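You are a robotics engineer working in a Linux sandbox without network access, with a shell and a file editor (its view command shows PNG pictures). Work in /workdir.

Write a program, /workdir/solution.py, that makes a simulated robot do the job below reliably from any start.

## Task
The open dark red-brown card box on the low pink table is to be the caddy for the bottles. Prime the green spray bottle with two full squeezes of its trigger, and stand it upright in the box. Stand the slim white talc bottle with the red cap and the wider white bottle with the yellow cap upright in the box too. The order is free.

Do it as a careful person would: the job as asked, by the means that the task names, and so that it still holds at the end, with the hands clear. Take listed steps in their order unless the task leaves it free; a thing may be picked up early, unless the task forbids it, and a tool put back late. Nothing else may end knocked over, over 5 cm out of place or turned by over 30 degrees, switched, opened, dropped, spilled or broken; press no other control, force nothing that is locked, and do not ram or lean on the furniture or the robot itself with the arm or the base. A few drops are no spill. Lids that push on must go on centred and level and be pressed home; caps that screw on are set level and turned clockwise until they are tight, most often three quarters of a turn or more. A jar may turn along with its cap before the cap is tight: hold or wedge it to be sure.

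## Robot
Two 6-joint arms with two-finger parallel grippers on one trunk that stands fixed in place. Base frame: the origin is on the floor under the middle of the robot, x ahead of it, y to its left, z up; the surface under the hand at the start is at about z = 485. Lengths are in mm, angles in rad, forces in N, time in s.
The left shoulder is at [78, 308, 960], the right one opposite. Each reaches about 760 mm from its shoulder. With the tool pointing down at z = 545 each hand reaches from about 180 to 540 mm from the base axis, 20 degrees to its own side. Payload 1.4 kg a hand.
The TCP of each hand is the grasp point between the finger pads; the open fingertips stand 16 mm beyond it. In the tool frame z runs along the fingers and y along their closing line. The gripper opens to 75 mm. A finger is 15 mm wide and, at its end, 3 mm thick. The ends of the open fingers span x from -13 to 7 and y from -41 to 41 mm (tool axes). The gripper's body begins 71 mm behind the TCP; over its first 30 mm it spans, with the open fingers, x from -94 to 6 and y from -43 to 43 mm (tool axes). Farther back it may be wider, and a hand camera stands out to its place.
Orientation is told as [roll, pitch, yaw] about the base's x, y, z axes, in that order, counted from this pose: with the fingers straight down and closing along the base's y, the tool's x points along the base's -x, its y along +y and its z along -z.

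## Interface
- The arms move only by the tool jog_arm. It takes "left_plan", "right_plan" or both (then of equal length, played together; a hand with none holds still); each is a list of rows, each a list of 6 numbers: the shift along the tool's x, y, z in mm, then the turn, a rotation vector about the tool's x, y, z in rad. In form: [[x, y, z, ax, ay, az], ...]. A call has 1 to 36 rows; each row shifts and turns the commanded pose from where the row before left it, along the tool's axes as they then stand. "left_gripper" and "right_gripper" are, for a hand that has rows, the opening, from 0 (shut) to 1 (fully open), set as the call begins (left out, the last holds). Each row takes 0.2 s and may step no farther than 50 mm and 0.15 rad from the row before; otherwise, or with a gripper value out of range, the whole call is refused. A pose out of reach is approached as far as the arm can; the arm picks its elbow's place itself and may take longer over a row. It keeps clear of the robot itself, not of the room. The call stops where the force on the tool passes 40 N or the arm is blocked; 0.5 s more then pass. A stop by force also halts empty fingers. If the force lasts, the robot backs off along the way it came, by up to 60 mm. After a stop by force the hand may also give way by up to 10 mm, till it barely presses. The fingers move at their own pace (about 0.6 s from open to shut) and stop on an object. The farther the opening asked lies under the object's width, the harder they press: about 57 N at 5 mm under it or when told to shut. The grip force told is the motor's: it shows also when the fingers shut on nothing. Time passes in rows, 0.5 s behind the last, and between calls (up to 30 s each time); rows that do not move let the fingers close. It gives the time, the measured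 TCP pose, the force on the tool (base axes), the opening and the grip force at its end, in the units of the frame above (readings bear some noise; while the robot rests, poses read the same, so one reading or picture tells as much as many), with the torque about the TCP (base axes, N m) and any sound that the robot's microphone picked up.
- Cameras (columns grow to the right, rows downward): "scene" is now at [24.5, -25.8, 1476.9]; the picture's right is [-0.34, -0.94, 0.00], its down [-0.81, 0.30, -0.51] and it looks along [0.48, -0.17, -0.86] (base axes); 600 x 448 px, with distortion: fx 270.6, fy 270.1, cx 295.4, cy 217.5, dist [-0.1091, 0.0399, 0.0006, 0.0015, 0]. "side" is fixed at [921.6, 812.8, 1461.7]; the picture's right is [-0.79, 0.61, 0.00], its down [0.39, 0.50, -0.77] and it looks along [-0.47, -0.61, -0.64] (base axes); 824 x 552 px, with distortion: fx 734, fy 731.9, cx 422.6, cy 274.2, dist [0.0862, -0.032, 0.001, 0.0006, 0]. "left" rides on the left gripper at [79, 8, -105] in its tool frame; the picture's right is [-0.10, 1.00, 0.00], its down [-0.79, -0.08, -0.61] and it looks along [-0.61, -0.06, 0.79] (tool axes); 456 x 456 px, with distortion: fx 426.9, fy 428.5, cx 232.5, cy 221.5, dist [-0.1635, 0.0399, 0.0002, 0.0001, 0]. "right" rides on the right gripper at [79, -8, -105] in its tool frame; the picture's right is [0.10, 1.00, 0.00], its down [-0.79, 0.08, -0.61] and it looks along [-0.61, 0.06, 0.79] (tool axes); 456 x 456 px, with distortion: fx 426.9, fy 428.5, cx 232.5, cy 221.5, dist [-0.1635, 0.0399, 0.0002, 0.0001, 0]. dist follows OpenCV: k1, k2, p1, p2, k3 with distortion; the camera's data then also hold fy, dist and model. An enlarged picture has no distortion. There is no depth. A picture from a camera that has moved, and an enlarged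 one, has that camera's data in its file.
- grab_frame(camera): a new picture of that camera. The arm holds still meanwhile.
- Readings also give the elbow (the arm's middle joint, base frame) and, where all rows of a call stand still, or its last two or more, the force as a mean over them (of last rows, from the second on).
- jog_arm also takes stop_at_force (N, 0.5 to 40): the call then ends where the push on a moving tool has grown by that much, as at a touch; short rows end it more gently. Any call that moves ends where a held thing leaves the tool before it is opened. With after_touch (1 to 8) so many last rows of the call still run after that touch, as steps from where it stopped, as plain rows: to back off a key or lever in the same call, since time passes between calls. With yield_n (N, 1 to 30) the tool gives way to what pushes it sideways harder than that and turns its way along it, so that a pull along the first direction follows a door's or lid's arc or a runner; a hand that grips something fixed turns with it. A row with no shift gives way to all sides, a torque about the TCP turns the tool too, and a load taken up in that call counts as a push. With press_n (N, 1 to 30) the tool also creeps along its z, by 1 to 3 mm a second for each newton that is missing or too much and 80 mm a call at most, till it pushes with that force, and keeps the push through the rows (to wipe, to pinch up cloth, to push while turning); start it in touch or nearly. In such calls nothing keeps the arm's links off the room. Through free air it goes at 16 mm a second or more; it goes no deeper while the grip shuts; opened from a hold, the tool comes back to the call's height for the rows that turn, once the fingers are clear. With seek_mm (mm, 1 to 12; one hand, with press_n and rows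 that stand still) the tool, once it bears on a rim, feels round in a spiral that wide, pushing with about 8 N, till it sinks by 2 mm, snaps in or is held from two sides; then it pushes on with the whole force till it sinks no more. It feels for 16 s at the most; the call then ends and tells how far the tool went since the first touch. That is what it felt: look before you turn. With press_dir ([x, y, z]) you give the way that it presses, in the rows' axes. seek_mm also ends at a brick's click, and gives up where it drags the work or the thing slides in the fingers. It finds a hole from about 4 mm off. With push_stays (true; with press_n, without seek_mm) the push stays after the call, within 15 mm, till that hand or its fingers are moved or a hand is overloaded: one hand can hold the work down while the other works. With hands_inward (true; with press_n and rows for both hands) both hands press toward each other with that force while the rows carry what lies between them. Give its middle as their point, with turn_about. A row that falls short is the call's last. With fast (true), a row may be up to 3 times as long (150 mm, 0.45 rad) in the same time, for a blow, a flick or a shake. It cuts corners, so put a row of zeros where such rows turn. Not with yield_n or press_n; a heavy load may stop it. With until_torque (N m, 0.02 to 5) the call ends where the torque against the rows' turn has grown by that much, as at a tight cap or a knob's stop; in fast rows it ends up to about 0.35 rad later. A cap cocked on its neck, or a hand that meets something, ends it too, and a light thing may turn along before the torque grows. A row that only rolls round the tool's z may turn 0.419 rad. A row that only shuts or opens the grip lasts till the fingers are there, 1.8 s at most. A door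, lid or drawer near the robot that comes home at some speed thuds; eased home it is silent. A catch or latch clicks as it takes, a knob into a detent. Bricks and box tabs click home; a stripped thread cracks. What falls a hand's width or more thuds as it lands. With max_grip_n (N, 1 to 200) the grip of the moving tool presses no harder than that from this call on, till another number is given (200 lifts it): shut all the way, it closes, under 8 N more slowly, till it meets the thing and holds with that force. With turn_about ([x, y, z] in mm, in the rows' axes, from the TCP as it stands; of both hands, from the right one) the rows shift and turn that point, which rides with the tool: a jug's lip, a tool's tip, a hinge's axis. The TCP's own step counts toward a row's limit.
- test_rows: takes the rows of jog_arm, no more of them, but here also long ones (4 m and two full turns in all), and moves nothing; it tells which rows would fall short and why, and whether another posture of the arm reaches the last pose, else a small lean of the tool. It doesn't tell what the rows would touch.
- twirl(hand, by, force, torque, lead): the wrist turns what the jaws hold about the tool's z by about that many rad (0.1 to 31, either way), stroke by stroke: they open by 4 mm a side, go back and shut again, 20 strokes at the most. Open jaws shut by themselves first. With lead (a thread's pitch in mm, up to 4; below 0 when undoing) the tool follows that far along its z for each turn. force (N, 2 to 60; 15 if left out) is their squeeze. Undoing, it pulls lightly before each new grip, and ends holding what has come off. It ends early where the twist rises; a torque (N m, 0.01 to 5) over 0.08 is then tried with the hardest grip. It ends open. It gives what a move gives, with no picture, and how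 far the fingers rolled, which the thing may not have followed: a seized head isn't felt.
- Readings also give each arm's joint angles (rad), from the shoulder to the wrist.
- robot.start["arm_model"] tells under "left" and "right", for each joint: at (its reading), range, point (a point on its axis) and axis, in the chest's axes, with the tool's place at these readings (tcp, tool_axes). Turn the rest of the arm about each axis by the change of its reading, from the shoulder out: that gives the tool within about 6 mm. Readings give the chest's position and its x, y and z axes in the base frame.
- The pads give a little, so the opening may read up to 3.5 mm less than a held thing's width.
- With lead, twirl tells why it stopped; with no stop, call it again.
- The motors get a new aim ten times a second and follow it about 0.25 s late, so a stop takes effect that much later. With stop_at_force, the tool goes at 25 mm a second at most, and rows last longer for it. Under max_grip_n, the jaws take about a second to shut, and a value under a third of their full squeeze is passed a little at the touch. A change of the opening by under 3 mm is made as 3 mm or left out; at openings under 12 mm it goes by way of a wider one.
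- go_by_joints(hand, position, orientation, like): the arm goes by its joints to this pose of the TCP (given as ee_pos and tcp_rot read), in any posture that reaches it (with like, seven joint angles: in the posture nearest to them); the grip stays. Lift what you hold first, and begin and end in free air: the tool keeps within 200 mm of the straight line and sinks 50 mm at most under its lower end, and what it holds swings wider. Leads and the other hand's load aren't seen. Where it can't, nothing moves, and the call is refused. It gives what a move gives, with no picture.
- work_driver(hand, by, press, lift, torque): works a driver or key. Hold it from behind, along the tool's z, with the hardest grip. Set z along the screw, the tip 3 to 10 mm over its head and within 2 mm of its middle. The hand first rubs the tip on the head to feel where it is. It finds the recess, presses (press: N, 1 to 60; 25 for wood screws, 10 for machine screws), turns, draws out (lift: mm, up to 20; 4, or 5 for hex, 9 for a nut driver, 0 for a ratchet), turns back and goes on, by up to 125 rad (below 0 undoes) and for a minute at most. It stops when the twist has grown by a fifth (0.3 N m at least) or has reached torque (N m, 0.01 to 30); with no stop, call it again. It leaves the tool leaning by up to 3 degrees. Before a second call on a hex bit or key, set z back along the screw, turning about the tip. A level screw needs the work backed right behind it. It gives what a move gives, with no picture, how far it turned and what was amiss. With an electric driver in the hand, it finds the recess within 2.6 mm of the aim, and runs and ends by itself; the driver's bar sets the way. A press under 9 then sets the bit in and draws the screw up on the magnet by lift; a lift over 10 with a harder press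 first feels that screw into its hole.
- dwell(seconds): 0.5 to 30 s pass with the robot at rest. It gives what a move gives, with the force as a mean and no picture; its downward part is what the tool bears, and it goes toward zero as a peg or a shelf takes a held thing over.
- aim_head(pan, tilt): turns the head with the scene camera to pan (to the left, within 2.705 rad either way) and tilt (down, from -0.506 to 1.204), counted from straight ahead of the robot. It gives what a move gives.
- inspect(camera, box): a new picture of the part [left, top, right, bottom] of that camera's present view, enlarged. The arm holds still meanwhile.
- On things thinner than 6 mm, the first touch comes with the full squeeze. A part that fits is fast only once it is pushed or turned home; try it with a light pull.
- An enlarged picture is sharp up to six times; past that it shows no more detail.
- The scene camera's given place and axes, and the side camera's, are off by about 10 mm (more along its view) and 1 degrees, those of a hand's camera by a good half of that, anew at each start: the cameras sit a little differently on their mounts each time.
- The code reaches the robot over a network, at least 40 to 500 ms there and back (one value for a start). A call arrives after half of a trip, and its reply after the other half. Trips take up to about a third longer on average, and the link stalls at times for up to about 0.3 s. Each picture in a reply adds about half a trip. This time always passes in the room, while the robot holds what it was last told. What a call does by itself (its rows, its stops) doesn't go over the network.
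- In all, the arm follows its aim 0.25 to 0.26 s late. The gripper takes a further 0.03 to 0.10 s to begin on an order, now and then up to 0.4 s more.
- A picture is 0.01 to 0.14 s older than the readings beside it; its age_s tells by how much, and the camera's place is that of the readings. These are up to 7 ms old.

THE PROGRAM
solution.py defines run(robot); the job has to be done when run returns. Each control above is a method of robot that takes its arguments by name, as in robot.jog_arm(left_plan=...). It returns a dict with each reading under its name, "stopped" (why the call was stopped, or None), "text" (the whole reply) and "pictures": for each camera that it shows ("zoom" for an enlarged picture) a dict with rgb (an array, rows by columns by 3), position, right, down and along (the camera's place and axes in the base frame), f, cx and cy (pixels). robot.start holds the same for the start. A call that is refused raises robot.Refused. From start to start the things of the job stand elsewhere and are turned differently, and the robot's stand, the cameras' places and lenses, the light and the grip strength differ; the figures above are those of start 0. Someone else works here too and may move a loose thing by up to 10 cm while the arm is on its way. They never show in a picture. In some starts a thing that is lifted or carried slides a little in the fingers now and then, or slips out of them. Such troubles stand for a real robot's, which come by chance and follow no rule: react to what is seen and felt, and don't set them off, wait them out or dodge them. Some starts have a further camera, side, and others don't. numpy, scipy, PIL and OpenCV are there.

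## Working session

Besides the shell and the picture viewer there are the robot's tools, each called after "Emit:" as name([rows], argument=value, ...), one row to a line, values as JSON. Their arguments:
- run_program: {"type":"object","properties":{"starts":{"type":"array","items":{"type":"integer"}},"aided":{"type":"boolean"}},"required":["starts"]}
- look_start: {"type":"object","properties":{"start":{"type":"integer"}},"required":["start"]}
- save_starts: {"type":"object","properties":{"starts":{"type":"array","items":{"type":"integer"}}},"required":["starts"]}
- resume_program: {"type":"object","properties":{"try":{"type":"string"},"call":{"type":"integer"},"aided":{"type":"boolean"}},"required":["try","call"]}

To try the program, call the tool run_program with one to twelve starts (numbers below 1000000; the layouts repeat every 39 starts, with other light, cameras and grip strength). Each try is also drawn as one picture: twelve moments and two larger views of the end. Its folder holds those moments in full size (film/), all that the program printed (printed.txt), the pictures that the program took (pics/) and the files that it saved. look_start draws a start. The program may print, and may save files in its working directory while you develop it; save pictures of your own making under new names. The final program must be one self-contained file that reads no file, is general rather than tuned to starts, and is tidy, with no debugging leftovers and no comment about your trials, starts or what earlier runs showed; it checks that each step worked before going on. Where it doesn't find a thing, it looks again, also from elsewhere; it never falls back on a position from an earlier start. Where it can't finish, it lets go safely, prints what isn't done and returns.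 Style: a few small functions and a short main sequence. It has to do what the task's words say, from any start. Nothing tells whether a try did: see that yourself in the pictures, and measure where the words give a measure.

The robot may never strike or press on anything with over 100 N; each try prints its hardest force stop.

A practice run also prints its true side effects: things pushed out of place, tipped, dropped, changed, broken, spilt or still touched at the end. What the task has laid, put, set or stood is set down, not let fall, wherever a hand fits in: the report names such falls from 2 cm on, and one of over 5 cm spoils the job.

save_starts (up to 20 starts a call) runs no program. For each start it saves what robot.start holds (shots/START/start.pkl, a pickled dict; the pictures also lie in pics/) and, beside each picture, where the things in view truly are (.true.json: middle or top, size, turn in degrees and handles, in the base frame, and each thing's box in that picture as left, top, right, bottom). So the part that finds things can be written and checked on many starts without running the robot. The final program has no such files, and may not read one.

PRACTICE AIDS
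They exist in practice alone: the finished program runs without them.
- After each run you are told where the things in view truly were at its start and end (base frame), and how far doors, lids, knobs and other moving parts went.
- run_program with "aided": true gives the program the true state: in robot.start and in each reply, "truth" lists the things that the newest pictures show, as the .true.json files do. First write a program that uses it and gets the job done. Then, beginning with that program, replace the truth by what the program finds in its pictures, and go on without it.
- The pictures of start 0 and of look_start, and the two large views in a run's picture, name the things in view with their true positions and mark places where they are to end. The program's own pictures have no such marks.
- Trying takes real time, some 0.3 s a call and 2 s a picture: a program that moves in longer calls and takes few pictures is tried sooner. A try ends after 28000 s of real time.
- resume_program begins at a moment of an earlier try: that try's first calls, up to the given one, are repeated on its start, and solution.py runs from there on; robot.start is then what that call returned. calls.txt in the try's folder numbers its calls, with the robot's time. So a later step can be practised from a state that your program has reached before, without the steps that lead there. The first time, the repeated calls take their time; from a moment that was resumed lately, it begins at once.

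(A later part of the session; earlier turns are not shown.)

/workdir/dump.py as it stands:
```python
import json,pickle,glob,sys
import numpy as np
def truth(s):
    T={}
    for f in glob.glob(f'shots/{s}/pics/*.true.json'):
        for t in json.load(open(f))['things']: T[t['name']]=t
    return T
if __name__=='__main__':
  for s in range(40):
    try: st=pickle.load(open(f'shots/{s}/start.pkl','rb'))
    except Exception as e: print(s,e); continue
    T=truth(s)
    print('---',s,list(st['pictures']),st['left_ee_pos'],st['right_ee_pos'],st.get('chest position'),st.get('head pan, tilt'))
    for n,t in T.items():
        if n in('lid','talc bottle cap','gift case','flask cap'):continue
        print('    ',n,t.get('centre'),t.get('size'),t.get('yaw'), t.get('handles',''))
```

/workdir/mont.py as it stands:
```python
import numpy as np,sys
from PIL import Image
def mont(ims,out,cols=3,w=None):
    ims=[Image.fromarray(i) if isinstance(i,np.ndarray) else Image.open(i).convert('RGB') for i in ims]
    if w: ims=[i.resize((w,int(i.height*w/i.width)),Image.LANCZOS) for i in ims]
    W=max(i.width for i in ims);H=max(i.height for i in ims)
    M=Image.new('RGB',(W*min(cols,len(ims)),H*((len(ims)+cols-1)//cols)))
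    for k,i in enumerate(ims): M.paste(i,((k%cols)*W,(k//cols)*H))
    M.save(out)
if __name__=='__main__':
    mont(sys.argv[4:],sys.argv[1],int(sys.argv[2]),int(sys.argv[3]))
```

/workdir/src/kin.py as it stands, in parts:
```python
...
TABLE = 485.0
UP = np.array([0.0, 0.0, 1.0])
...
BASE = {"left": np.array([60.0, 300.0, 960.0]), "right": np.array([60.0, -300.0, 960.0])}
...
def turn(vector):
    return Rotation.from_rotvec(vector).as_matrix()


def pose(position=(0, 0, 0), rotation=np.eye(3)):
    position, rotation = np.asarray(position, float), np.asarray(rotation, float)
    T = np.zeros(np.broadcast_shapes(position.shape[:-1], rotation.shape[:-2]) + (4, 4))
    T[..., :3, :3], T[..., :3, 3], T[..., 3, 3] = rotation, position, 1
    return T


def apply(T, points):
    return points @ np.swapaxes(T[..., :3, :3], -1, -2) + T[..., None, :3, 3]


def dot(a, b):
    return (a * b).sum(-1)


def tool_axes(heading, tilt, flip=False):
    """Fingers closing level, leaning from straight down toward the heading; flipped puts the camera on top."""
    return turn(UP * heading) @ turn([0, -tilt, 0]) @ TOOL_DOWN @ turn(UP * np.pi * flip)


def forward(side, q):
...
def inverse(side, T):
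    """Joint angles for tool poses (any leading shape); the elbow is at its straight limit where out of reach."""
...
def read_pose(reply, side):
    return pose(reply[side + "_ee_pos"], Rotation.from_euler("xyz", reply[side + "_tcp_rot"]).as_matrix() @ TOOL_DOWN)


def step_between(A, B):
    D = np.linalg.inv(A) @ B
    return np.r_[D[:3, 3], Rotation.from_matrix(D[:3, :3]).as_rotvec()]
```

View /workdir/pics/z.png

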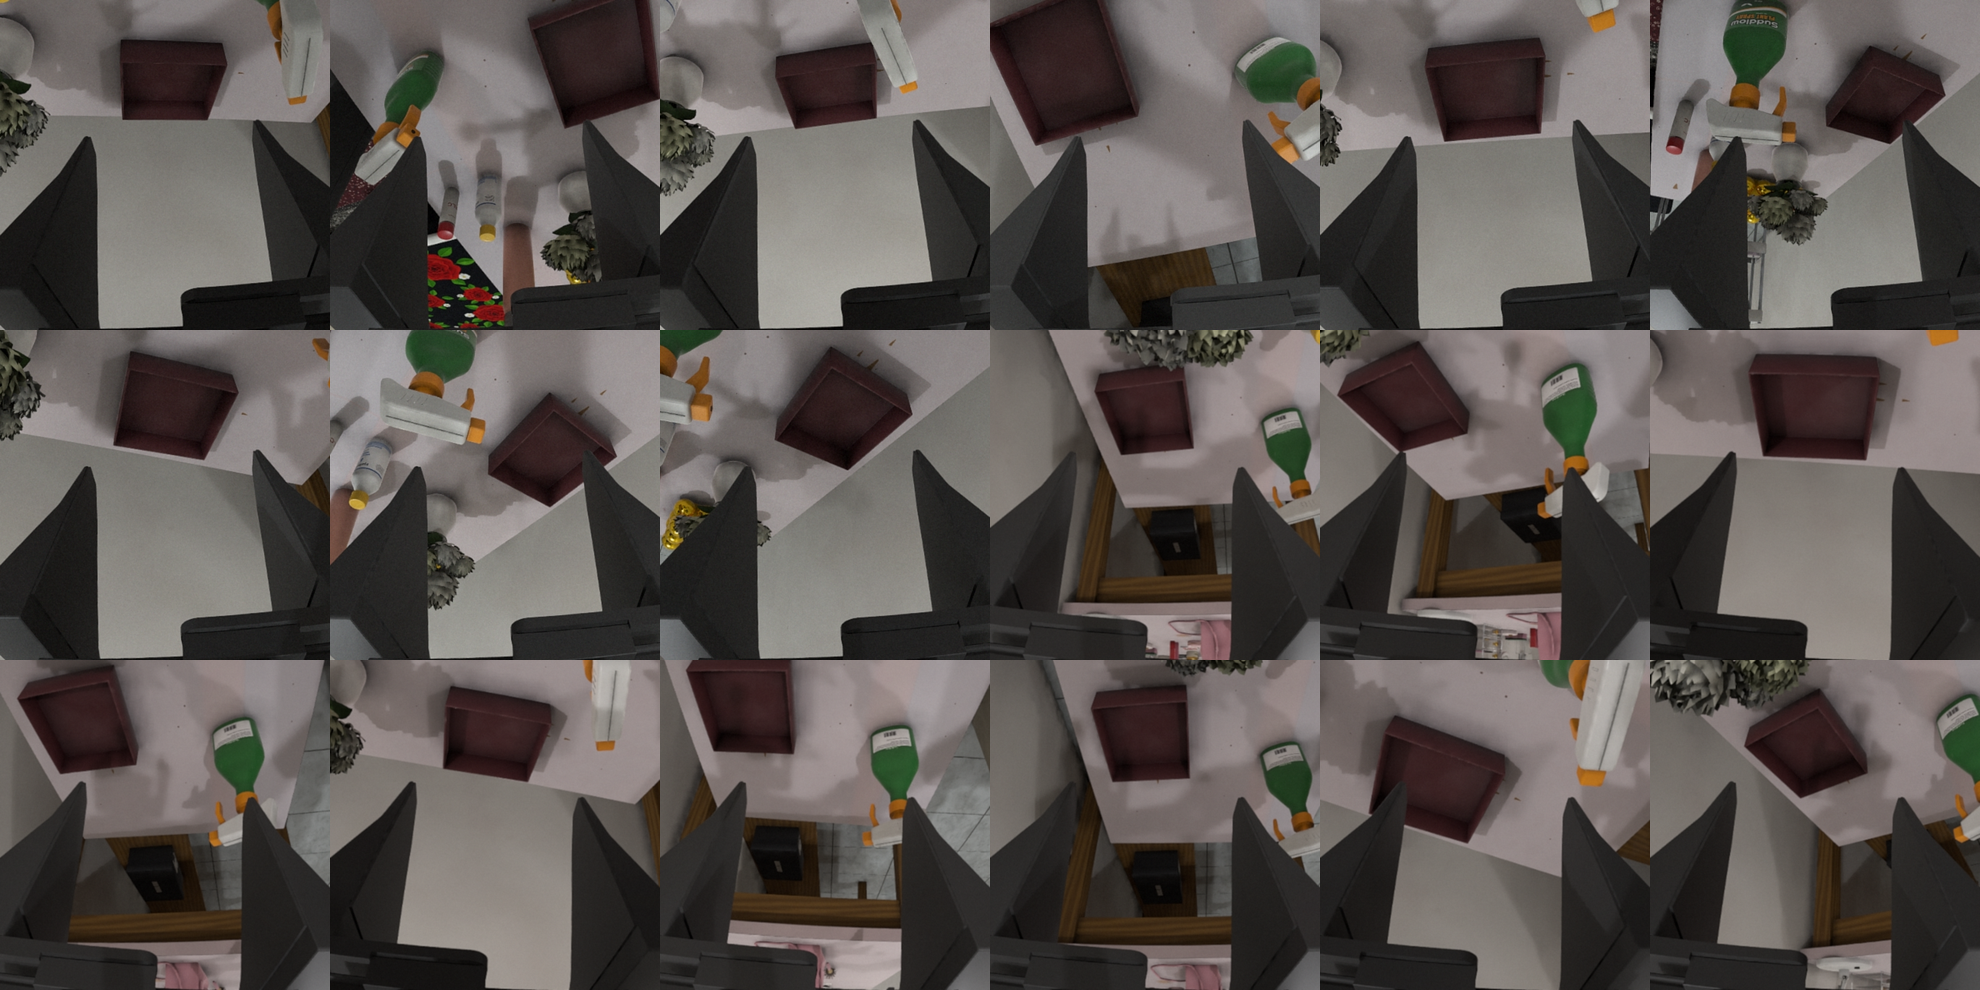

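```bash
cd /workdir
python3 - <<'E'
from dump import *
import cv2
from PIL import Image
np.set_printoptions(suppress=True,linewidth=200)
rows={n:[] for n in('talc bottle cap','lid','keepsake box','water spray bottle','water spray bottle trigger','vacuum flask','white silk posy')}
for s in range(40):
    st=pickle.load(open(f'shots/{s}/start.pkl','rb'))
    for cam in('scene','left','right'):
        im=st['pictures'][cam]['rgb']
        for t in json.load(open(f'shots/{s}/pics/000_{cam}.true.json'))['things']:
            if t['name'] in rows and 'box' in t:
                l,tp,r,b=t['box']
                c=im[max(tp-3,0):b+3,max(l-3,0):r+3]
                if min(c.shape[:2])>8: rows[t['name']].append(cv2.resize(c,(48,48),interpolation=cv2.INTER_AREA))
out=[]
for n,v in rows.items():
    v=(v+[np.zeros((48,48,3),np.uint8)]*80)[:80]
    out+= [np.hstack(v[:40]),np.hstack(v[40:])]
Image.fromarray(np.vstack(out)).save('pics/z.png')
for cam in('left','right'):
    print(cam,[tuple(int(x) for x in np.median(pickle.load(open(f'shots/{s}/start.pkl','rb'))['pictures'][cam]['rgb'][300:360,60:90].reshape(-1,3),0)) for s in range(0,40,2)])
E
```

```text
left [(41, 39, 34), (29, 27, 25), (34, 34, 31), (24, 23, 21), (35, 34, 32), (39, 38, 35), (30, 31, 29), (36, 36, 34), (23, 22, 22), (48, 46, 43), (39, 37, 34), (42, 40, 37), (25, 21, 17), (25, 26, 25), (34, 34, 32), (63, 67, 67), (24, 25, 25), (27, 25, 22), (35, 34, 31), (45, 44, 43)]
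right [(45, 40, 36), (39, 35, 32), (29, 28, 26), (33, 31, 29), (36, 32, 29), (39, 38, 36), (37, 35, 36), (29, 26, 22), (46, 37, 33), (47, 43, 39), (32, 28, 25), (38, 32, 27), (23, 21, 18), (28, 25, 23), (30, 27, 25), (49, 47, 44), (34, 34, 33), (40, 35, 32), (33, 32, 30), (42, 34, 29)]
```

View /workdir/pics/z.png

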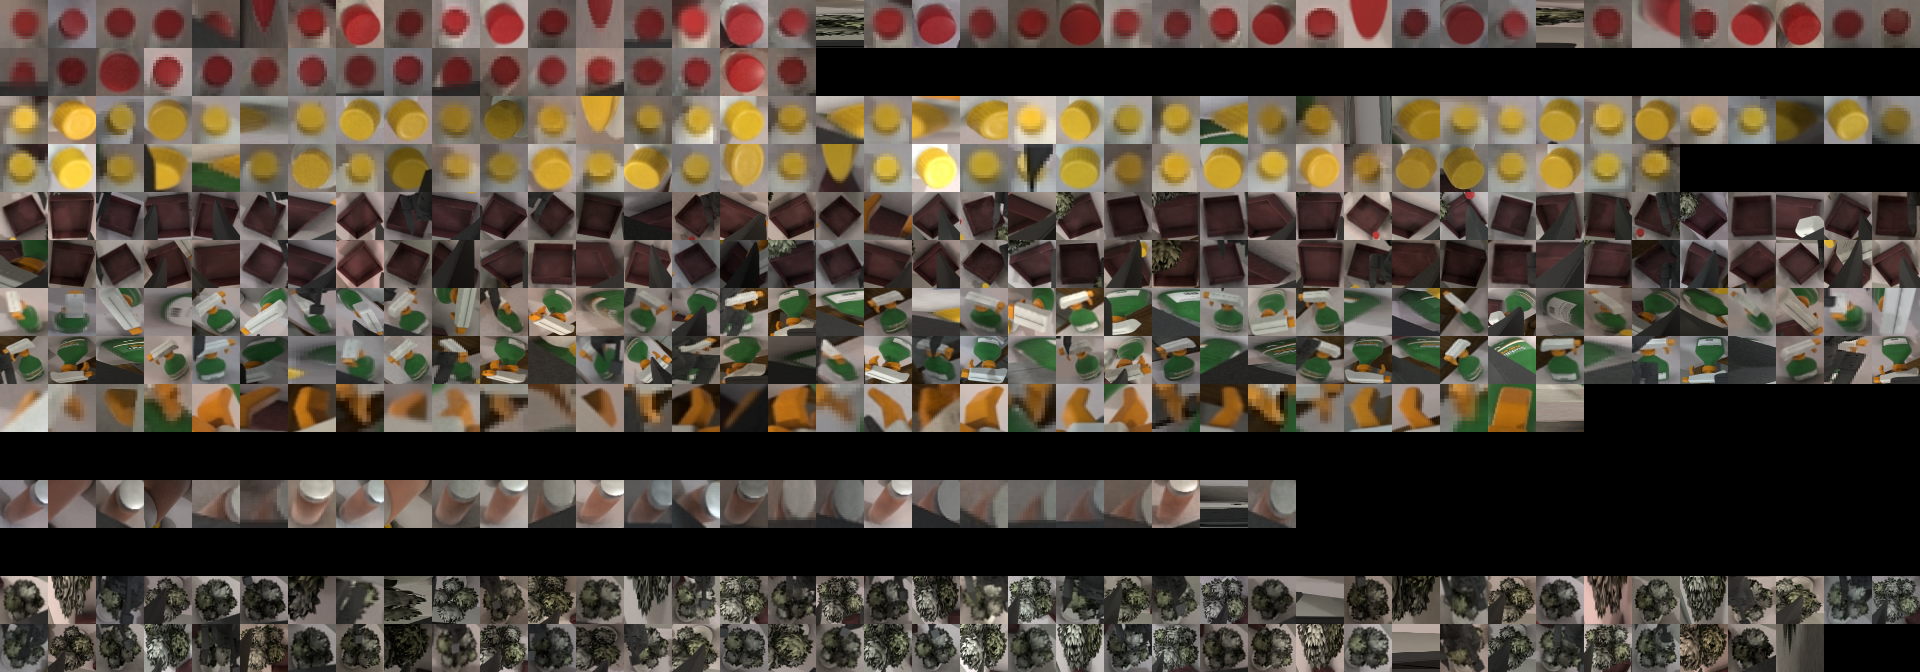

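```bash
cd /workdir; cat > src/cam.py <<'E'


class View:
    """A picture without distortion, its camera's pose and its colour masks."""

    def __init__(self, picture):
        self.K = np.array([[picture["f"], 0, picture["cx"]], [0, picture.get("fy", picture["f"]), picture["cy"]], [0, 0, 1]])
        self.rgb = np.ascontiguousarray(picture["rgb"])
        if "dist" in picture:
            self.rgb = cv2.undistort(self.rgb, self.K, np.asarray(picture["dist"], float))
        axes = np.array([picture["right"], picture["down"], picture["along"]]).T
        self.pose = pose(picture["position"], Rotation.from_matrix(axes).as_matrix())

    def project(self, points):
        local = (points - self.pose[:3, 3]) @ self.pose[:3, :3]
        return local[..., :2] / np.maximum(local[..., 2:], 15) * self.K.diagonal()[:2] + self.K[:2, 2]

    def ray(self, pixel):
        return self.pose[:3, :3] @ np.linalg.solve(self.K, [pixel[0], pixel[1], 1])

    def at_height(self, pixel, z):
        ray = self.ray(pixel)
        return self.pose[:3, 3] + ray * (z - self.pose[2, 3]) / min(ray[2], -1e-3)
E
cat > t_f.py <<'E'
exec(open('src/kin.py').read()+open('src/cam.py').read())
import pickle
from mont import *
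np.set_printoptions(suppress=True,linewidth=200,precision=1)
ims=[]
for side in BASE:
    V=[];
    for s in range(40):
        st=pickle.load(open(f'shots/{s}/start.pkl','rb'));v=View(st['pictures'][side]);V.append(v)
        T=read_pose(st,side)
    M=np.linalg.inv(T)@v.pose;print(side,np.array2string(M,precision=4),v.K)
    for sg in(-1,1):
        tip=v.project(apply(T,np.array([[0,sg*39,16.]])))[0];print(tip)
        c=tip.round().astype(int)
        crops=[v.rgb[c[1]-50:c[1]+110,c[0]-70:c[0]+70] for v in V]
        G=[]
        for cr in crops:
            g=np.log(cv2.GaussianBlur(cr.astype('f4').mean(2),(0,0),1)+8)
            G.append(np.dstack([cv2.Sobel(g,-1,1,0),cv2.Sobel(g,-1,0,1)]).clip(-.6,.6))
        ref=G[1][35:125,35:105]
        for it in range(3):
            sh=[np.array(cv2.minMaxLoc(cv2.matchTemplate(g,ref,cv2.TM_CCORR))[3])-35 for g in G]
            sh=np.array(sh,float);m=np.median(sh,0);ok=np.abs(sh-m).max(1)<28;m=sh[ok].mean(0)
            al=lambda a,d:cv2.warpAffine(a,np.float32([[1,0,-d[0]],[0,1,-d[1]]]),a.shape[1::-1])
            ref=np.mean([al(g,d-m) for g,d in zip(G,sh)],0)[35:125,35:105].astype('f4')
        print(sg,c,ok.sum(),sh[ok].std(0),np.abs(sh-m).max(0))
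        avg=np.mean([al(cr.astype('f4'),d-m) for cr,d,o in zip(crops,sh,ok) if o],0)
        np.save(f'pics/avg_{side}{sg}.npy',avg)
        im=cv2.resize((255*(avg/180).clip(0,1)**.7).astype(np.uint8),None,fx=3.5,fy=3.5,interpolation=cv2.INTER_CUBIC)
        for x in(-13,-3,0,7):
          for y in(37.5,41):
            for z in(16,0,-16):
                u=(v.project(apply(T,np.array([[x,sg*y,z]],float)))[0]-c+[70,50]+.5)*3.5
                cv2.circle(im,tuple(int(a) for a in u),2,{16:(255,0,0),0:(0,255,0),-16:(0,0,255)}[z],-1)
        ims.append(im)
mont(ims,'pics/z.png',4)
E
python3 t_f.py
```

```text
left [[  -0.0964   -0.7879   -0.6083   79.1588]
 [   0.9953   -0.0765   -0.0586    7.6697]
 [  -0.0004   -0.6111    0.7916 -105.305 ]
 [   0.        0.        0.        1.    ]] [[426.9   0.  232.5]
 [  0.  428.5 221.5]
 [  0.    0.    1. ]]
[119.5 197.6]
-1 [120 198] 35 [13.2  8.5] [35.7 33.9]
[348.8 178.9]
1 [349 179] 40 [12.3  9.5] [25.9 25.9]
right [[   0.0976   -0.7877   -0.6083   79.2057]
 [   0.9952    0.0779    0.0589   -7.9531]
 [   0.0009   -0.6112    0.7915 -104.3811]
 [   0.        0.        0.        1.    ]] [[426.9   0.  232.5]
 [  0.  428.5 221.5]
 [  0.    0.    1. ]]
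[116.4 180.4]
-1 [116 180] 30 [13.3 13.1] [41.5 48.5]
[346.7 199.4]
1 [347 199] 32 [13.  12.7] [33.2 37.8]
```

View /workdir/pics/z.png

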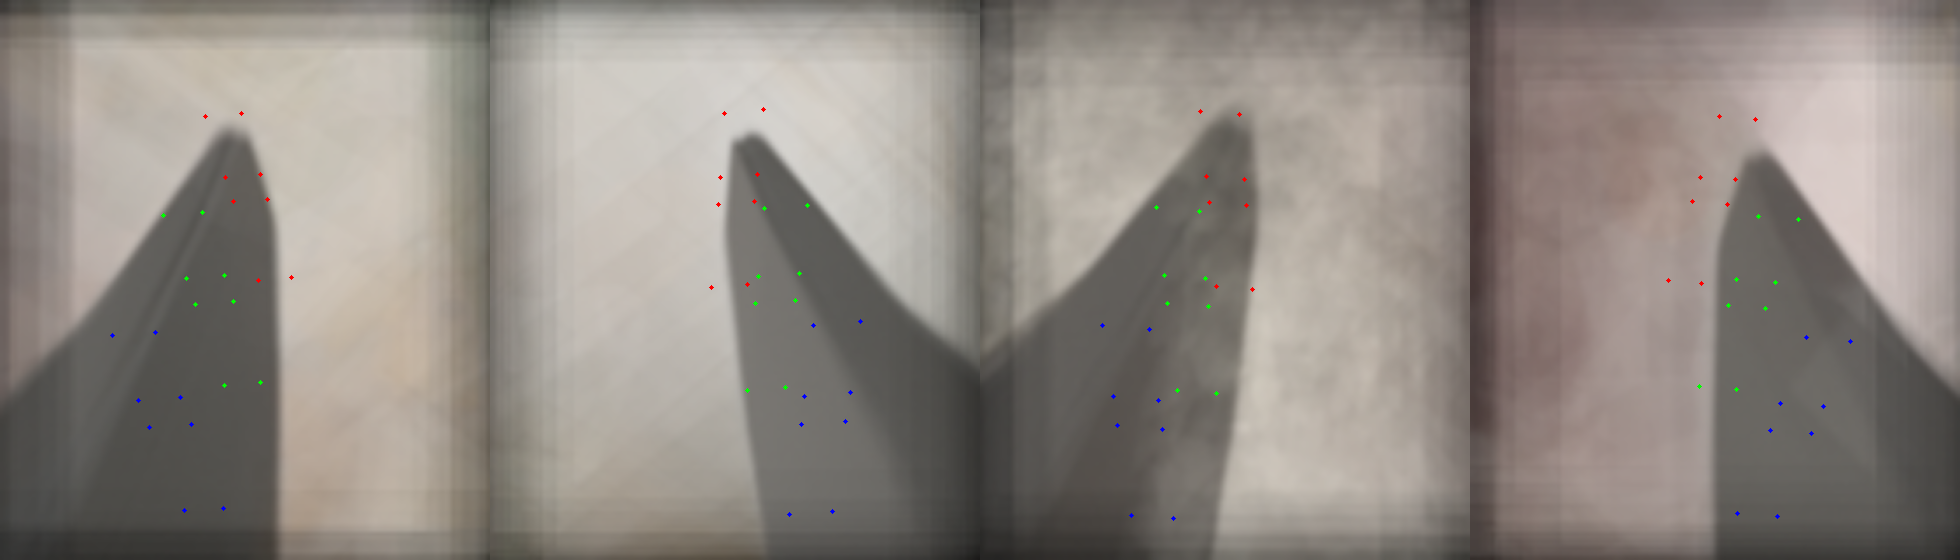

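```bash
cd /workdir; cat > t_f2.py <<'E'
exec(open('src/kin.py').read()+open('src/cam.py').read())
import pickle
np.set_printoptions(suppress=True,linewidth=200,precision=1)
for side in BASE:
    Ms=[]
    for s in range(40):
        st=pickle.load(open(f'shots/{s}/start.pkl','rb'));v=View(st['pictures'][side])
        Ms.append(np.linalg.inv(read_pose(st,side))@v.pose)
    print(side,np.array2string(np.mean(Ms,0),precision=4),np.std(Ms,0)[:3,3],Rotation.from_matrix(np.mean(Ms,0)[:3,:3]).as_rotvec().round(4).tolist())
    if side=='left':
        v.pose=np.mean(Ms,0);V=v
def bp(u,axis,val,c,off):
    px=(np.array(u)-[off,0])/3.5-.5+c-[70,50];r=V.ray(px);return V.pose[:3,3]+r*(val-V.pose[axis,3])/r[axis]
for u in [(733,145),(727,230),(735,330),(748,440),(766,560),(745,148),(790,240),(865,390),(960,550)]: print('in',bp(u,1,37.45,np.array([349,179]),490))
for u in [(762,136),(830,220),(895,295),(975,362)]: print('out',bp(u,0,5,np.array([349,179]),490))
for u in [(245,131),(274,220),(279,380),(278,560)]: print('in',bp(u,1,-37.45,np.array([120,198]),0))
for u in [(220,129),(160,215),(90,312),(0,397)]: print('out',bp(u,0,5,np.array([120,198]),0))
E
python3 t_f2.py
```

```text
left [[  -0.0972   -0.7872   -0.609    79.1757]
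 [   0.9953   -0.0769   -0.0594    7.7394]
 [  -0.0001   -0.6119    0.7909 -105.683 ]
 [   0.        0.        0.        1.    ]] [0.2 0.2 0.2] [-0.4964, -0.5471, 1.6014]
right [[   0.0974   -0.7869   -0.6093   79.1883]
 [   0.9952    0.077     0.0597   -7.7381]
 [  -0.0001   -0.6122    0.7907 -104.3818]
 [   0.        0.        0.        1.    ]] [0.2 0.2 0.2] [-0.5337, -0.4839, 1.4155]
in [ 5.8 37.5 11.7]
in [-3.3 37.5 11.4]
in [-10.7  37.5   5.6]
in [-17.6  37.5  -2.3]
in [-23.7  37.5 -11.6]
in [ 8.  37.5  7.4]
in [ 9.1 37.5 -8.3]
in [ 10.7  37.5 -28.5]
in [ 13.9  37.5 -46.2]
out [ 5.  40.7 14.1]
out [ 5.  43.1 -0.2]
out [  5.   45.3 -11.1]
out [  5.   48.6 -19.8]
in [  5.4 -37.5  14.8]
in [ -5.4 -37.5  15.2]
in [-16.5 -37.5   3.7]
in [-27.  -37.5 -10.2]
out [  5.  -40.4  16.3]
out [  5.  -42.7   2.5]
out [  5.  -45.2 -10.7]
out [  5.  -49.4 -20.5]
```

```bash
cd /workdir; cat > src/vis.py <<'E'


def rings(*levels):
    """Corner points of a round convex part, from (height, radius) or (height, half length, half width)."""
    a = np.linspace(0, 2 * np.pi, 24, endpoint=False)
    return np.vstack([np.c_[r[0] * np.cos(a), r[-1] * np.sin(a), z + 0 * a] for z, *r in levels])


def slab(half_width, *outline):
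    return np.array([[x, y, z] for x, z in outline for y in (-half_width, half_width)], float)


SHAPES = {
    "talc": {"red": [rings((90, 15), (108.5, 15), (110, 13.5))]},
    "wide": {"yellow": [rings((118, 14), (134, 14), (136, 12))]},
    "box": {"maroon": [slab(82.5, (-75, 0), (75, 0), (75, 50), (-75, 50))]},
    "flask": {"salmon": [rings((0, 33), (202, 33))]},
    "spray": {"green": [rings((0, 37, 23), (4, 40.5, 26), (78, 40.5, 26), (95, 36, 24), (138, 13.3, 13.3)),
                        rings((138, 13.3), (161, 13.3))],
              "orange": [rings((161, 16.3), (180, 16.3)), rings((180, 10.5), (192, 10.5)),
                         slab(6, (-41, 201), (-32, 199), (-38.5, 175), (-46, 176)),
                         slab(6, (-46, 176), (-38.5, 175), (-38, 155), (-43.5, 155)),
                         slab(7, (-57.5, 206), (-43.5, 206), (-43.5, 220), (-57.5, 220))]},
}


def colour_mask(rgb, colour):
    image = cv2.GaussianBlur(rgb.astype(np.float32), (0, 0), 0.9)
    r, g, b = np.moveaxis(image * 150 / np.clip(np.percentile(image[::4, ::4, 1], 85), 90, 200) + 2, -1, 0)
    red, blue = np.log(r / g), np.log(b / g)
    mask = {
        "red": (red > 0.7) & (r - g > 58) & (blue > -0.3),
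        "yellow": (red > -0.05) & (red < 0.38) & (blue < -0.65) & (g > 55),
        "orange": (red > 0.33) & (red < 1.1) & (blue < -0.65) & (r > 85),
        "green": (red < -0.35) & (blue < -0.25) & (g > 18),
        "maroon": (red > 0.42) & (blue > -0.15) & (r - g < 58) & (r < 115),
        "salmon": (red > 0.33) & (red < 0.75) & (blue < -0.08) & (blue > -0.45) & (r > 65),
    }[colour]
    return cv2.morphologyEx(mask.astype(np.uint8), cv2.MORPH_OPEN, np.ones((2, 2), np.uint8), anchor=(0, 0)) if False else mask.astype(np.uint8)


def edge_points(rgb, mask):
    """Points of the mask's outer rim, moved to the nearest sharp edge of the picture."""
    rims = [c[:, 0] for c in cv2.findContours(mask, cv2.RETR_EXTERNAL, cv2.CHAIN_APPROX_NONE)[0] if len(c) > 12]
    if not rims:
        return np.zeros((0, 2))
    points = np.vstack(rims)
    points = points[::1 + len(points) // 300]
    points = points[np.all((points > 3) & (points < np.array(mask.shape[::-1]) - 4), 1)]
    if not len(points):
        return np.zeros((0, 2))
    soft = cv2.GaussianBlur(mask.astype(np.float32), (0, 0), 2)
    normal = -np.stack([cv2.Sobel(soft, -1, 1, 0), cv2.Sobel(soft, -1, 0, 1)], -1)[points[:, 1], points[:, 0]]
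    normal /= np.linalg.norm(normal, axis=1, keepdims=True) + 1e-6
    steps = np.arange(-2.5, 3.6, 0.5)
    line = (points[:, None] + steps[:, None] * normal[:, None]).astype(np.float32)
    samples = cv2.remap(rgb.astype(np.float32), line[..., 0], line[..., 1], cv2.INTER_LINEAR)
    change = np.linalg.norm(samples[:, 2:] - samples[:, :-2], axis=2) ** 4 + 1e-6
    return points + normal * ((change @ steps[1:-1]) / change.sum(1))[:, None]


def hull(view, T, part):
    return cv2.convexHull(view.project(apply(T, part)).astype(np.float32), returnPoints=False)[:, 0]


def silhouette(view, T, parts):
    mask = np.zeros(view.rgb.shape[:2], np.uint8)
    for part in parts:
        cv2.fillConvexPoly(mask, view.project(apply(T, part[hull(view, T, part)])).round().astype(np.int32), 1)
    return mask


def outside(view, T, parts, points):
    """How many pixels each point lies outside the parts' joint outline."""
    distances = []
    for part in parts:
        corners = view.project(apply(T, part[hull(view, T, part)]))
        side = np.roll(corners, -1, 0) - corners
        normal = side[:, ::-1] * [1, -1] / (np.linalg.norm(side, axis=1, keepdims=True) + 1e-9)
        distances.append((points @ normal.T - dot(corners, normal)).max(1))
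    return np.min(distances, 0)


def fit(view, T, shape, rims, give, scales=(12, 5, 2, 1)):
    """Shift and turn a shape until its outline lies on the rim points; give is the spread allowed for each freedom."""
    centre = apply(T, np.vstack(list(shape.values())[-1])).mean(0)
    moved = lambda x: pose(centre + x[:3]) @ pose(rotation=turn(x[3:])) @ pose(-centre) @ T
    errors = lambda x: np.concatenate([outside(view, moved(x), shape[c], rims[c]) for c in shape])
    x, give = np.zeros(6), np.asarray(give, float)
    nudges = np.diag([0.2, 0.2, 0.2, 0.002, 0.002, 0.002])
    for scale in np.repeat(scales, 4):
        e = errors(x)
        J = np.stack([(errors(x + d) - e) / d.sum() for d in nudges], 1)
        w = np.where(e > 0, 1 / (1 + (e / scale / 2) ** 2), 1 / (1 + (e / scale) ** 2) ** 2) * 25 / len(e) / scale
        x -= np.linalg.solve(J.T @ (J * w[:, None]) + np.diag(give ** -2), J.T @ (w * e) + x / give ** 2)
    return moved(x), np.mean(np.abs(errors(x)) < 1.5)
E
cat > t_err.py <<'E'
exec(open('src/kin.py').read()+open('src/cam.py').read()+open('src/vis.py').read())
import pickle
from mont import *
np.set_printoptions(suppress=True,linewidth=200,precision=1)
NAMES={'talc':'talc bottle','wide':'micellar water bottle','box':'keepsake box','spray':'water spray bottle','flask':'vacuum flask'}
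def tpose(T,n):
    t=T[NAMES[n]];P=pose([*t['centre'][:2],TABLE],turn(UP*np.radians(t['yaw'])))
    return P@pose([8.3,0,0]) if n=='spray' else P
def draw(v,items,g=.7):
    im=(255*(v.rgb/255.)**g).astype(np.uint8)
    for shape,T in items:
        for parts in shape.values():
            for p in parts:
                cv2.polylines(im,[(v.project(apply(T,p[hull(v,T,p)]))*16).round().astype(np.int32)],True,(0,255,255),1,cv2.LINE_AA,4)
    return im
if __name__=='__main__':
  ims=[]
  for s in(1,14):
    st,T,log,pics,sc=pickle.load(open(f'runs/006_start{s}/d.pkl','rb'))
    for side,r,p in pics+[('scene',None,sc)]:
        v=View(p)
        shape={}
        for n in('talc','wide','spray','box'):
            for c,parts in SHAPES[n].items(): shape[c]=[apply(tpose(T,n),q) for q in parts]
        rims={}
        for c in shape:
            m=colour_mask(v.rgb,c);sil=cv2.dilate(silhouette(v,np.eye(4),shape[c]),np.ones((61,61),np.uint8))
            n,lab=cv2.connectedComponents(m);keep=np.unique(lab[(sil>0)&(m>0)])
            rims[c]=edge_points(v.rgb,(np.isin(lab,keep)&(m>0)).astype(np.uint8))
        D,q=fit(v,np.eye(4),shape,rims,[50,50,50,.2,.2,.2],(40,20,10,5,2,1,1))
        E=np.linalg.inv(D)
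        if r:
            R=read_pose(r,side);tr=E@R
            print(side[0],inverse(side,R),'dp',(tr-R)[:3,3],'dR',np.degrees(Rotation.from_matrix(E[:3,:3]).as_rotvec()),'tool',np.degrees(step_between(R,tr)[3:]),round(q,2))
        else: print('scene',(E@v.pose-v.pose)[:3,3],np.degrees(Rotation.from_matrix(E[:3,:3]).as_rotvec()),q)
        im=draw(v,[(shape,D)])
        for c in rims:
            for u in rims[c].round().astype(int): im[u[1],u[0]]=(255,0,255)
        ims.append(im[:456,:456])
  mont([ims[i] for i in(1,3,5,7,9,10,20,21,23,28,30,33)],'pics/z.png',4)
E
python3 t_err.py
```

```text
l [-1.   0.6  1.7  0.6  0.4 -1.1] dp [ 0.9  3.4 -4.4] dR [ 1.6  1.4 -0.1] tool [-1.6  1.1  0.8] 0.5
l [-0.4  1.   1.   1.2 -0.1  1.5] dp [-22.1 -10.8   9.1] dR [ 5.1 -4.6 -0.2] tool [-2.8  6.3  0.5] 0.21
l [-0.9  0.3  2.1  0.5  0.3 -0.8] dp [-2.1  3.7 -1.9] dR [1.4 1.6 0.1] tool [-1.2  1.6  0.5] 0.44
l [-0.4  1.   1.1  1.  -0.2 -1.8] dp [-11.7  30.9 -10.2] dR [-6.2 -1.2 -0.8] tool [2.3 5.8 1.1] 0.17
l [-0.6  0.8  1.4  0.8  0.2 -0.6] dp [-8.6 -2.6 -6.1] dR [ 2.8  1.8 -0.7] tool [-2.5  1.8  1.4] 0.29
l [-0.1  0.3  2.1  0.5 -0.3  1. ] dp [-3.8 -0.6 -6.1] dR [ 0.1  1.3 -0.3] tool [ 1.1  0.8 -0.1] 0.48
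l [-0.8  1.   0.9  1.1  0.2 -1.1] dp [-55.5   9.9 -45.8] dR [-0.  -8.1 -0.6] tool [ 2.8 -7.6 -0.1] 0.54
l [-0.4  0.5  1.9  0.7 -0.1  0.5] dp [-2.7  2.2 -4.4] dR [ 0.7  1.4 -0.4] tool [0.6 1.4 0.3] 0.43
l [-0.2  0.6  1.7  0.6 -0.2  0.7] dp [-4.8  2.9 -1.8] dR [1.1 2.  1.3] tool [ 0.4  2.1 -1.5] 0.32
r [ 0.1  0.8  1.1  1.1  0.3 -1.1] dp [  5.  -12.2  -8. ] dR [0.5 0.3 2.2] tool [-1.2 -0.4 -1.9] 0.59
r [ 0.4  0.3  2.2  0.3  0.2 -0.5] dp [-2.1 -1.8 -5.8] dR [-1.6 -0.8  1.6] tool [ 0.8  0.9 -2.1] 0.52
r [ 0.7  1.1  0.8  1.1 -0.2  0.9] dp [-46.5  -5.4 -39.6] dR [-2.4 -8.3  2.3] tool [ 0.5 -8.5 -2.5] 0.57
r [ 0.4  0.5  1.6  0.8  0.2 -0.8] dp [ 1.4 -2.2 -1.9] dR [-1.5 -0.2  2.6] tool [-0.1  1.4 -2.7] 0.53
r [ 0.9  0.6  1.6  0.7 -0.3  0.8] dp [-2.3 -7.4 -1.7] dR [-2.5  0.4  2.3] tool [ 1.4  0.5 -3. ] 0.64
r [ 0.3  0.6  1.5  0.9  0.3 -1.2] dp [ 2.2 -3.4 -2.3] dR [-0.8 -0.4  2.4] tool [-0.4  0.7 -2.4] 0.62
r [ 0.2  1.   0.7  1.3  0.2 -1.1] dp [-1.4 -1.9  0.9] dR [-1.  0.  2.] tool [-0.3  1.  -2. ] 0.62
r [ 0.7  1.1  0.9  1.  -0.   0.5] dp [-0.8 -7.3 -1.9] dR [-1.5  0.4  2.2] tool [ 1.1  0.8 -2.3] 0.43
r [ 0.3  0.5  1.8  0.6  0.2 -0.5] dp [-2.7 -4.5 -4.7] dR [-1.1 -0.2  1.9] tool [ 0.2  0.7 -2.1] 0.47
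scene [-13.2  13.9  29.4] [-2.5 -0.3  0.2] 0.5815384615384616
l [-0.3  1.1  0.8  1.1 -0.3  1.1] dp [-16.9  22.2  -2.3] dR [0.8 6.4 2.6] tool [ 5.   1.6 -4.7] 0.53
l [-0.8  1.3  0.5  1.2  0.1 -1. ] dp [49.1 45.5 13.3] dR [-2.6 13.4  2.1] tool [-1.7 13.4 -2.6] 0.18
l [-0.9  0.7  1.6  0.5  0.3 -0.7] dp [-17.   31.1   1.3] dR [-8.9 -7.1 -1.4] tool [ 7.3 -8.7 -1.6] 0.1
l [-0.3  1.   0.9  1.  -0.3  1.3] dp [-14.   21.6  -1.7] dR [0.8 6.4 2.4] tool [ 5.2  0.9 -4.5] 0.53
l [-0.9  1.1  0.7  1.1  0.2 -0.9] dp [-3.1 13.6 -0.9] dR [5.2 4.  2.9] tool [-5.8  3.9 -1.4] 0.47
l [-0.3  0.5  1.9  0.4 -0.3  0.7] dp [-12.9  15.   -7. ] dR [0.4 6.4 1.6] tool [ 4.2  3.4 -3.8] 0.51
l [-0.6  0.9  1.   0.9 -0.1  0.2] dp [ 8.1 43.1  0.6] dR [0.3 7.9 0.4] tool [ 5.5  5.4 -2. ] 0.36
l [-0.5  0.6  1.8  0.3 -0.2  0.4] dp [-13.3  17.8  -5. ] dR [1.5 5.8 2.1] tool [ 2.5  4.8 -3.3] 0.43
l [-0.4  0.3  2.1  0.3 -0.2  0.5] dp [-14.1  16.8  -7.6] dR [1.  6.1 1.9] tool [ 2.9  4.5 -3.6] 0.46
r [0.3 1.  0.9 1.3 0.  0.1] dp [  5.4   8.5 -14.7] dR [-0.8 -4.   0.4] tool [ 1.9 -3.7 -0.4] 0.28
r [ 0.7  0.8  1.5  0.7 -0.2  0.8] dp [-1.6 -0.3 -2.9] dR [ 1.7 -3.7  0.3] tool [-2.2 -3.4  0.3] 0.4
r [ 0.4  0.8  1.4  0.9 -0.   0. ] dp [ 7.3 -6.  -5.9] dR [ 1.1 -3.3  1.2] tool [-0.1 -3.5 -1.1] 0.27
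r [ 0.4  0.9  1.2  0.9  0.1 -0.8] dp [ 2.8 10.6 -9.1] dR [-0.1 -4.1 -0.1] tool [ 3.8 -1.4 -0.5] 0.45
r [ 0.6  0.9  1.2  0.9 -0.2  1.1] dp [-13.9  -9.4 -14.4] dR [ 3.5 -6.7 -1. ] tool [-6.1 -3.9  2.3] 0.21
r [ 0.2  0.8  1.2  1.1  0.2 -1.1] dp [ 0.8 12.2 -8.1] dR [-0.3 -3.9  0.3] tool [ 3.8 -0.5 -1.1] 0.56
r [ 0.5  0.8  1.5  0.7 -0.1  0.8] dp [ 9.4  2.3 -1.4] dR [ 0.1 -2.4  0. ] tool [-0.7 -2.3  0.1] 0.29
r [ 0.5  1.1  0.8  1.2 -0.   0.2] dp [ 26.5  28.3 -22.2] dR [-5.9  0.9  3.8] tool [ 5.2  2.8 -3.9] 0.24
r [ 0.5  1.1  0.8  1.2 -0.1  1.1] dp [-32.4  -2.1 -14.9] dR [ 1.1 -8.3  0.8] tool [-5.5 -6.3 -0.4] 0.36
scene [  3.   -8.7 -13.7] [-0.2  0.8 -0.2] 0.8793774319066148
```

View /workdir/pics/z.png

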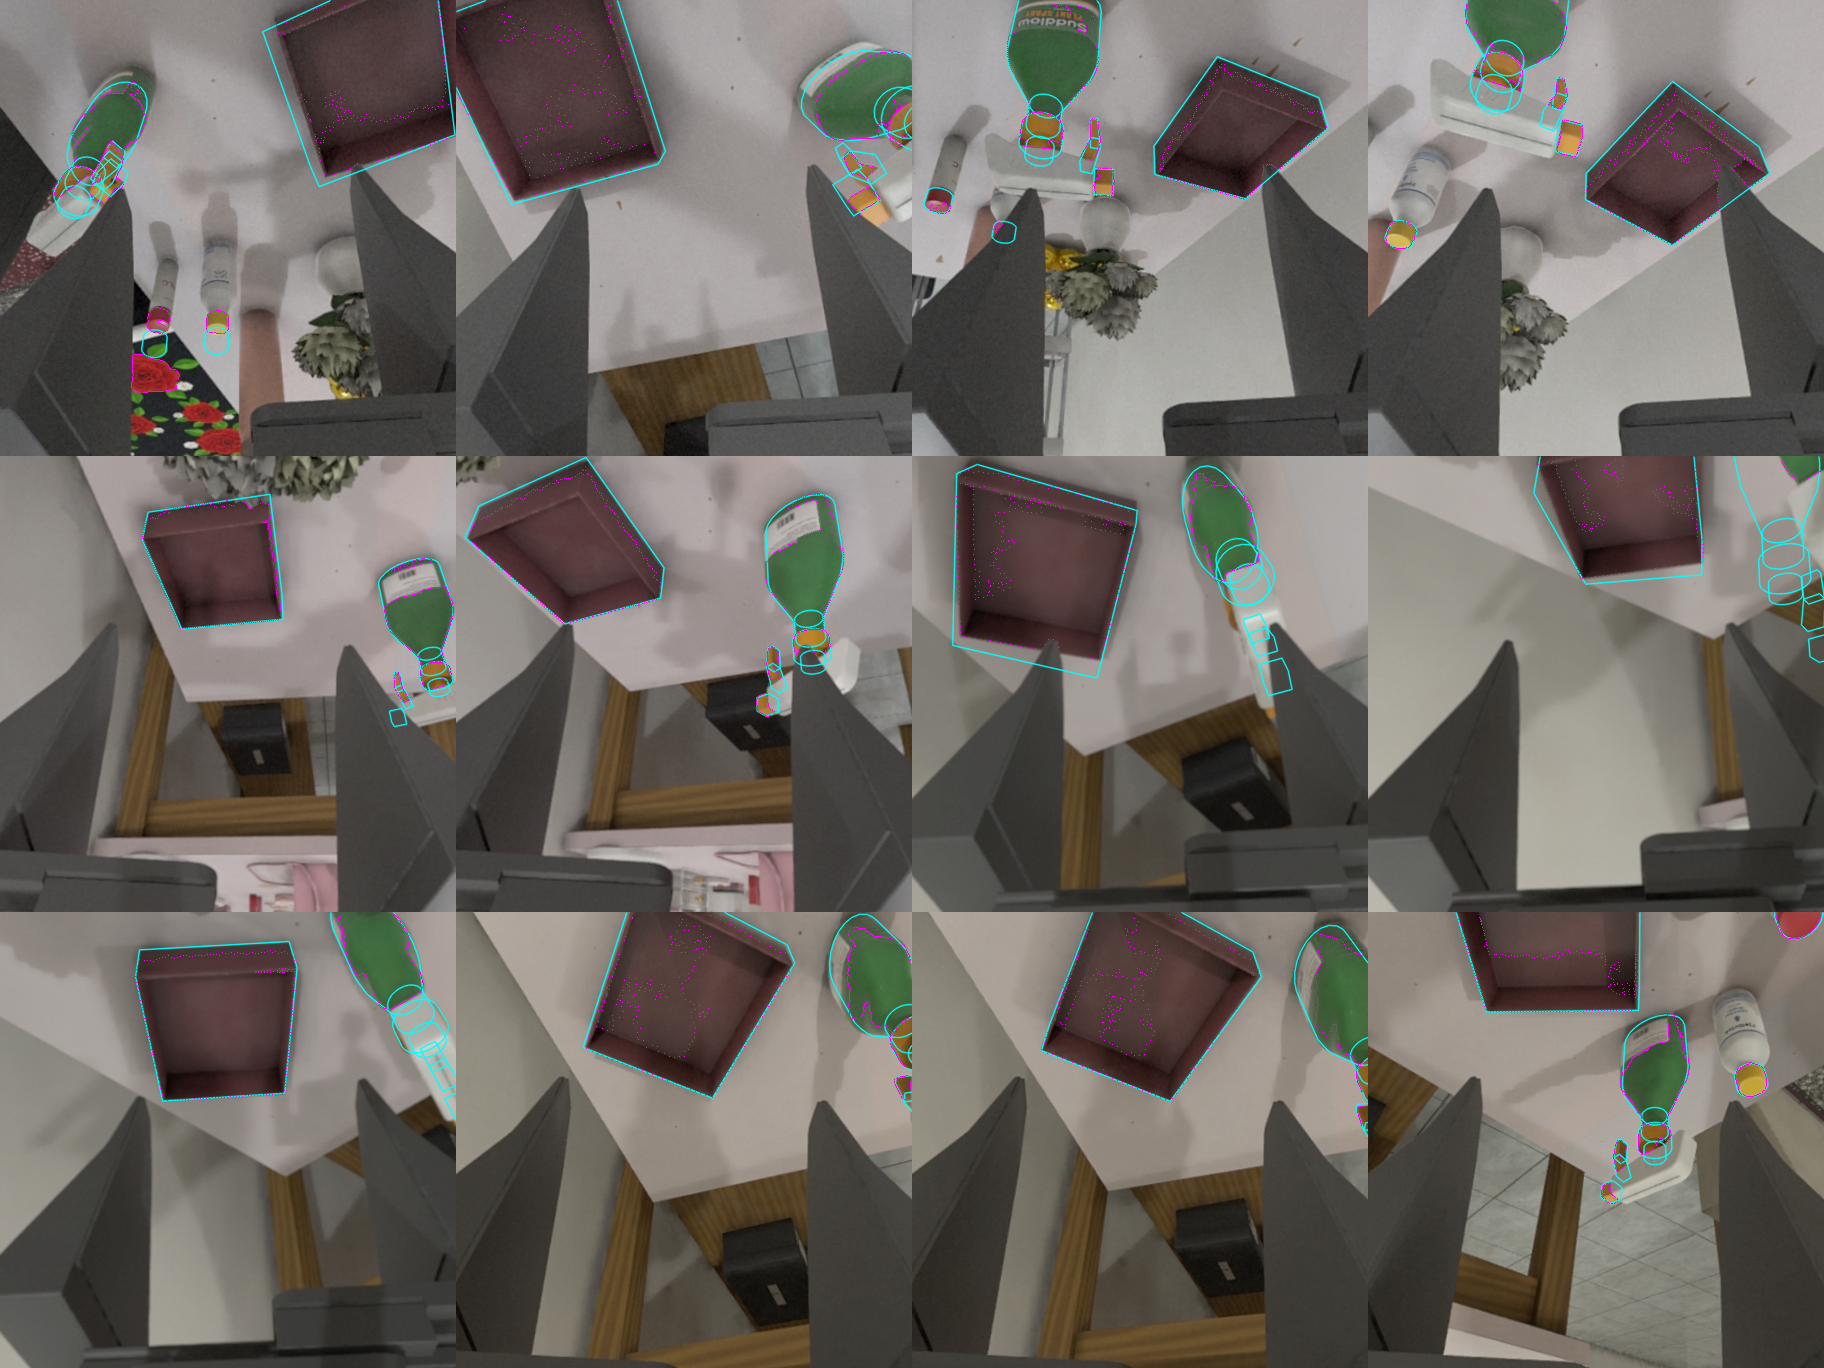

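```bash
cd /workdir
cat > exp2.py <<'E'
import pickle
def jpath(side,A,B):
    qa,qb=inverse(side,A),inverse(side,B)
    for n in range(1,200):
        P=[forward(side,qa+(qb-qa)*k/n) for k in range(n+1)]
        rows=[step_between(a,b) for a,b in zip(P,P[1:])]
        if all(np.linalg.norm(r[:3])<45 and np.linalg.norm(r[3:])<.14 for r in rows): return rows
def run(robot):
    st=robot.start;T={t['name']:t for t in st['truth']}
    pics=[]
    aim={s:read_pose(st,s) for s in BASE}
    def go(side,B):
        rows=jpath(side,aim[side],B)
        for i in range(0,len(rows),36):
            r=robot.jog_arm(**{side+'_plan':[list(map(float,x)) for x in rows[i:i+36]]})
        if r['stopped']: print(r['stopped'])
        aim[side]=B
        return {k:v for k,v in r.items() if k!='truth'}
    def snap(side,r):
        g=robot.grab_frame(camera=side);pics.append((side,r,g['pictures'][side]));T.update({t['name']:t for t in g['truth']})
    park={'left':pose([330,420,920],tool_axes(.0,0)),'right':pose([330,-420,920],tool_axes(-.0,0))}
    for s in BASE:
        go(s,pose([0,0,900-aim[s][2,3]])@aim[s]); go(s,park[s])
    robot.aim_head(pan=0,tilt=1.15)
    p=st['pictures']['scene'];w,h=.66*p['f'],.49*p['f']
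    g=robot.inspect(camera='scene',box=[int(max(0,p['cx']-w)),int(max(0,p['cy']-h)),int(min(600,p['cx']+w)),int(min(448,p['cy']+h))])
    sc=g['pictures']['zoom'];T.update({t['name']:t for t in g['truth']})
    bx=np.array(T['keepsake box']['centre'])
    for side,sg in(('left',1),('right',-1)):
        R=tool_axes(-sg*1.75,-.25)
        snap(side,go(side,pose([330,sg*200,860],R)))
        hd=np.arctan2(*(bx-BASE[side])[1::-1]);R=tool_axes(hd,0);d=R@np.array([-.42,0,.9])
        B=pose(bx+d*(900-bx[2])/d[2]-R@[79,0,-105],R)
        if inverse(side,B)[2]>.5: snap(side,go(side,B))
        go(side,park[side])
    pickle.dump((st,T,None,pics,sc),open('d.pkl','wb'))
E
cat src/kin.py exp2.py > solution.py
```

```text
(no output)
```

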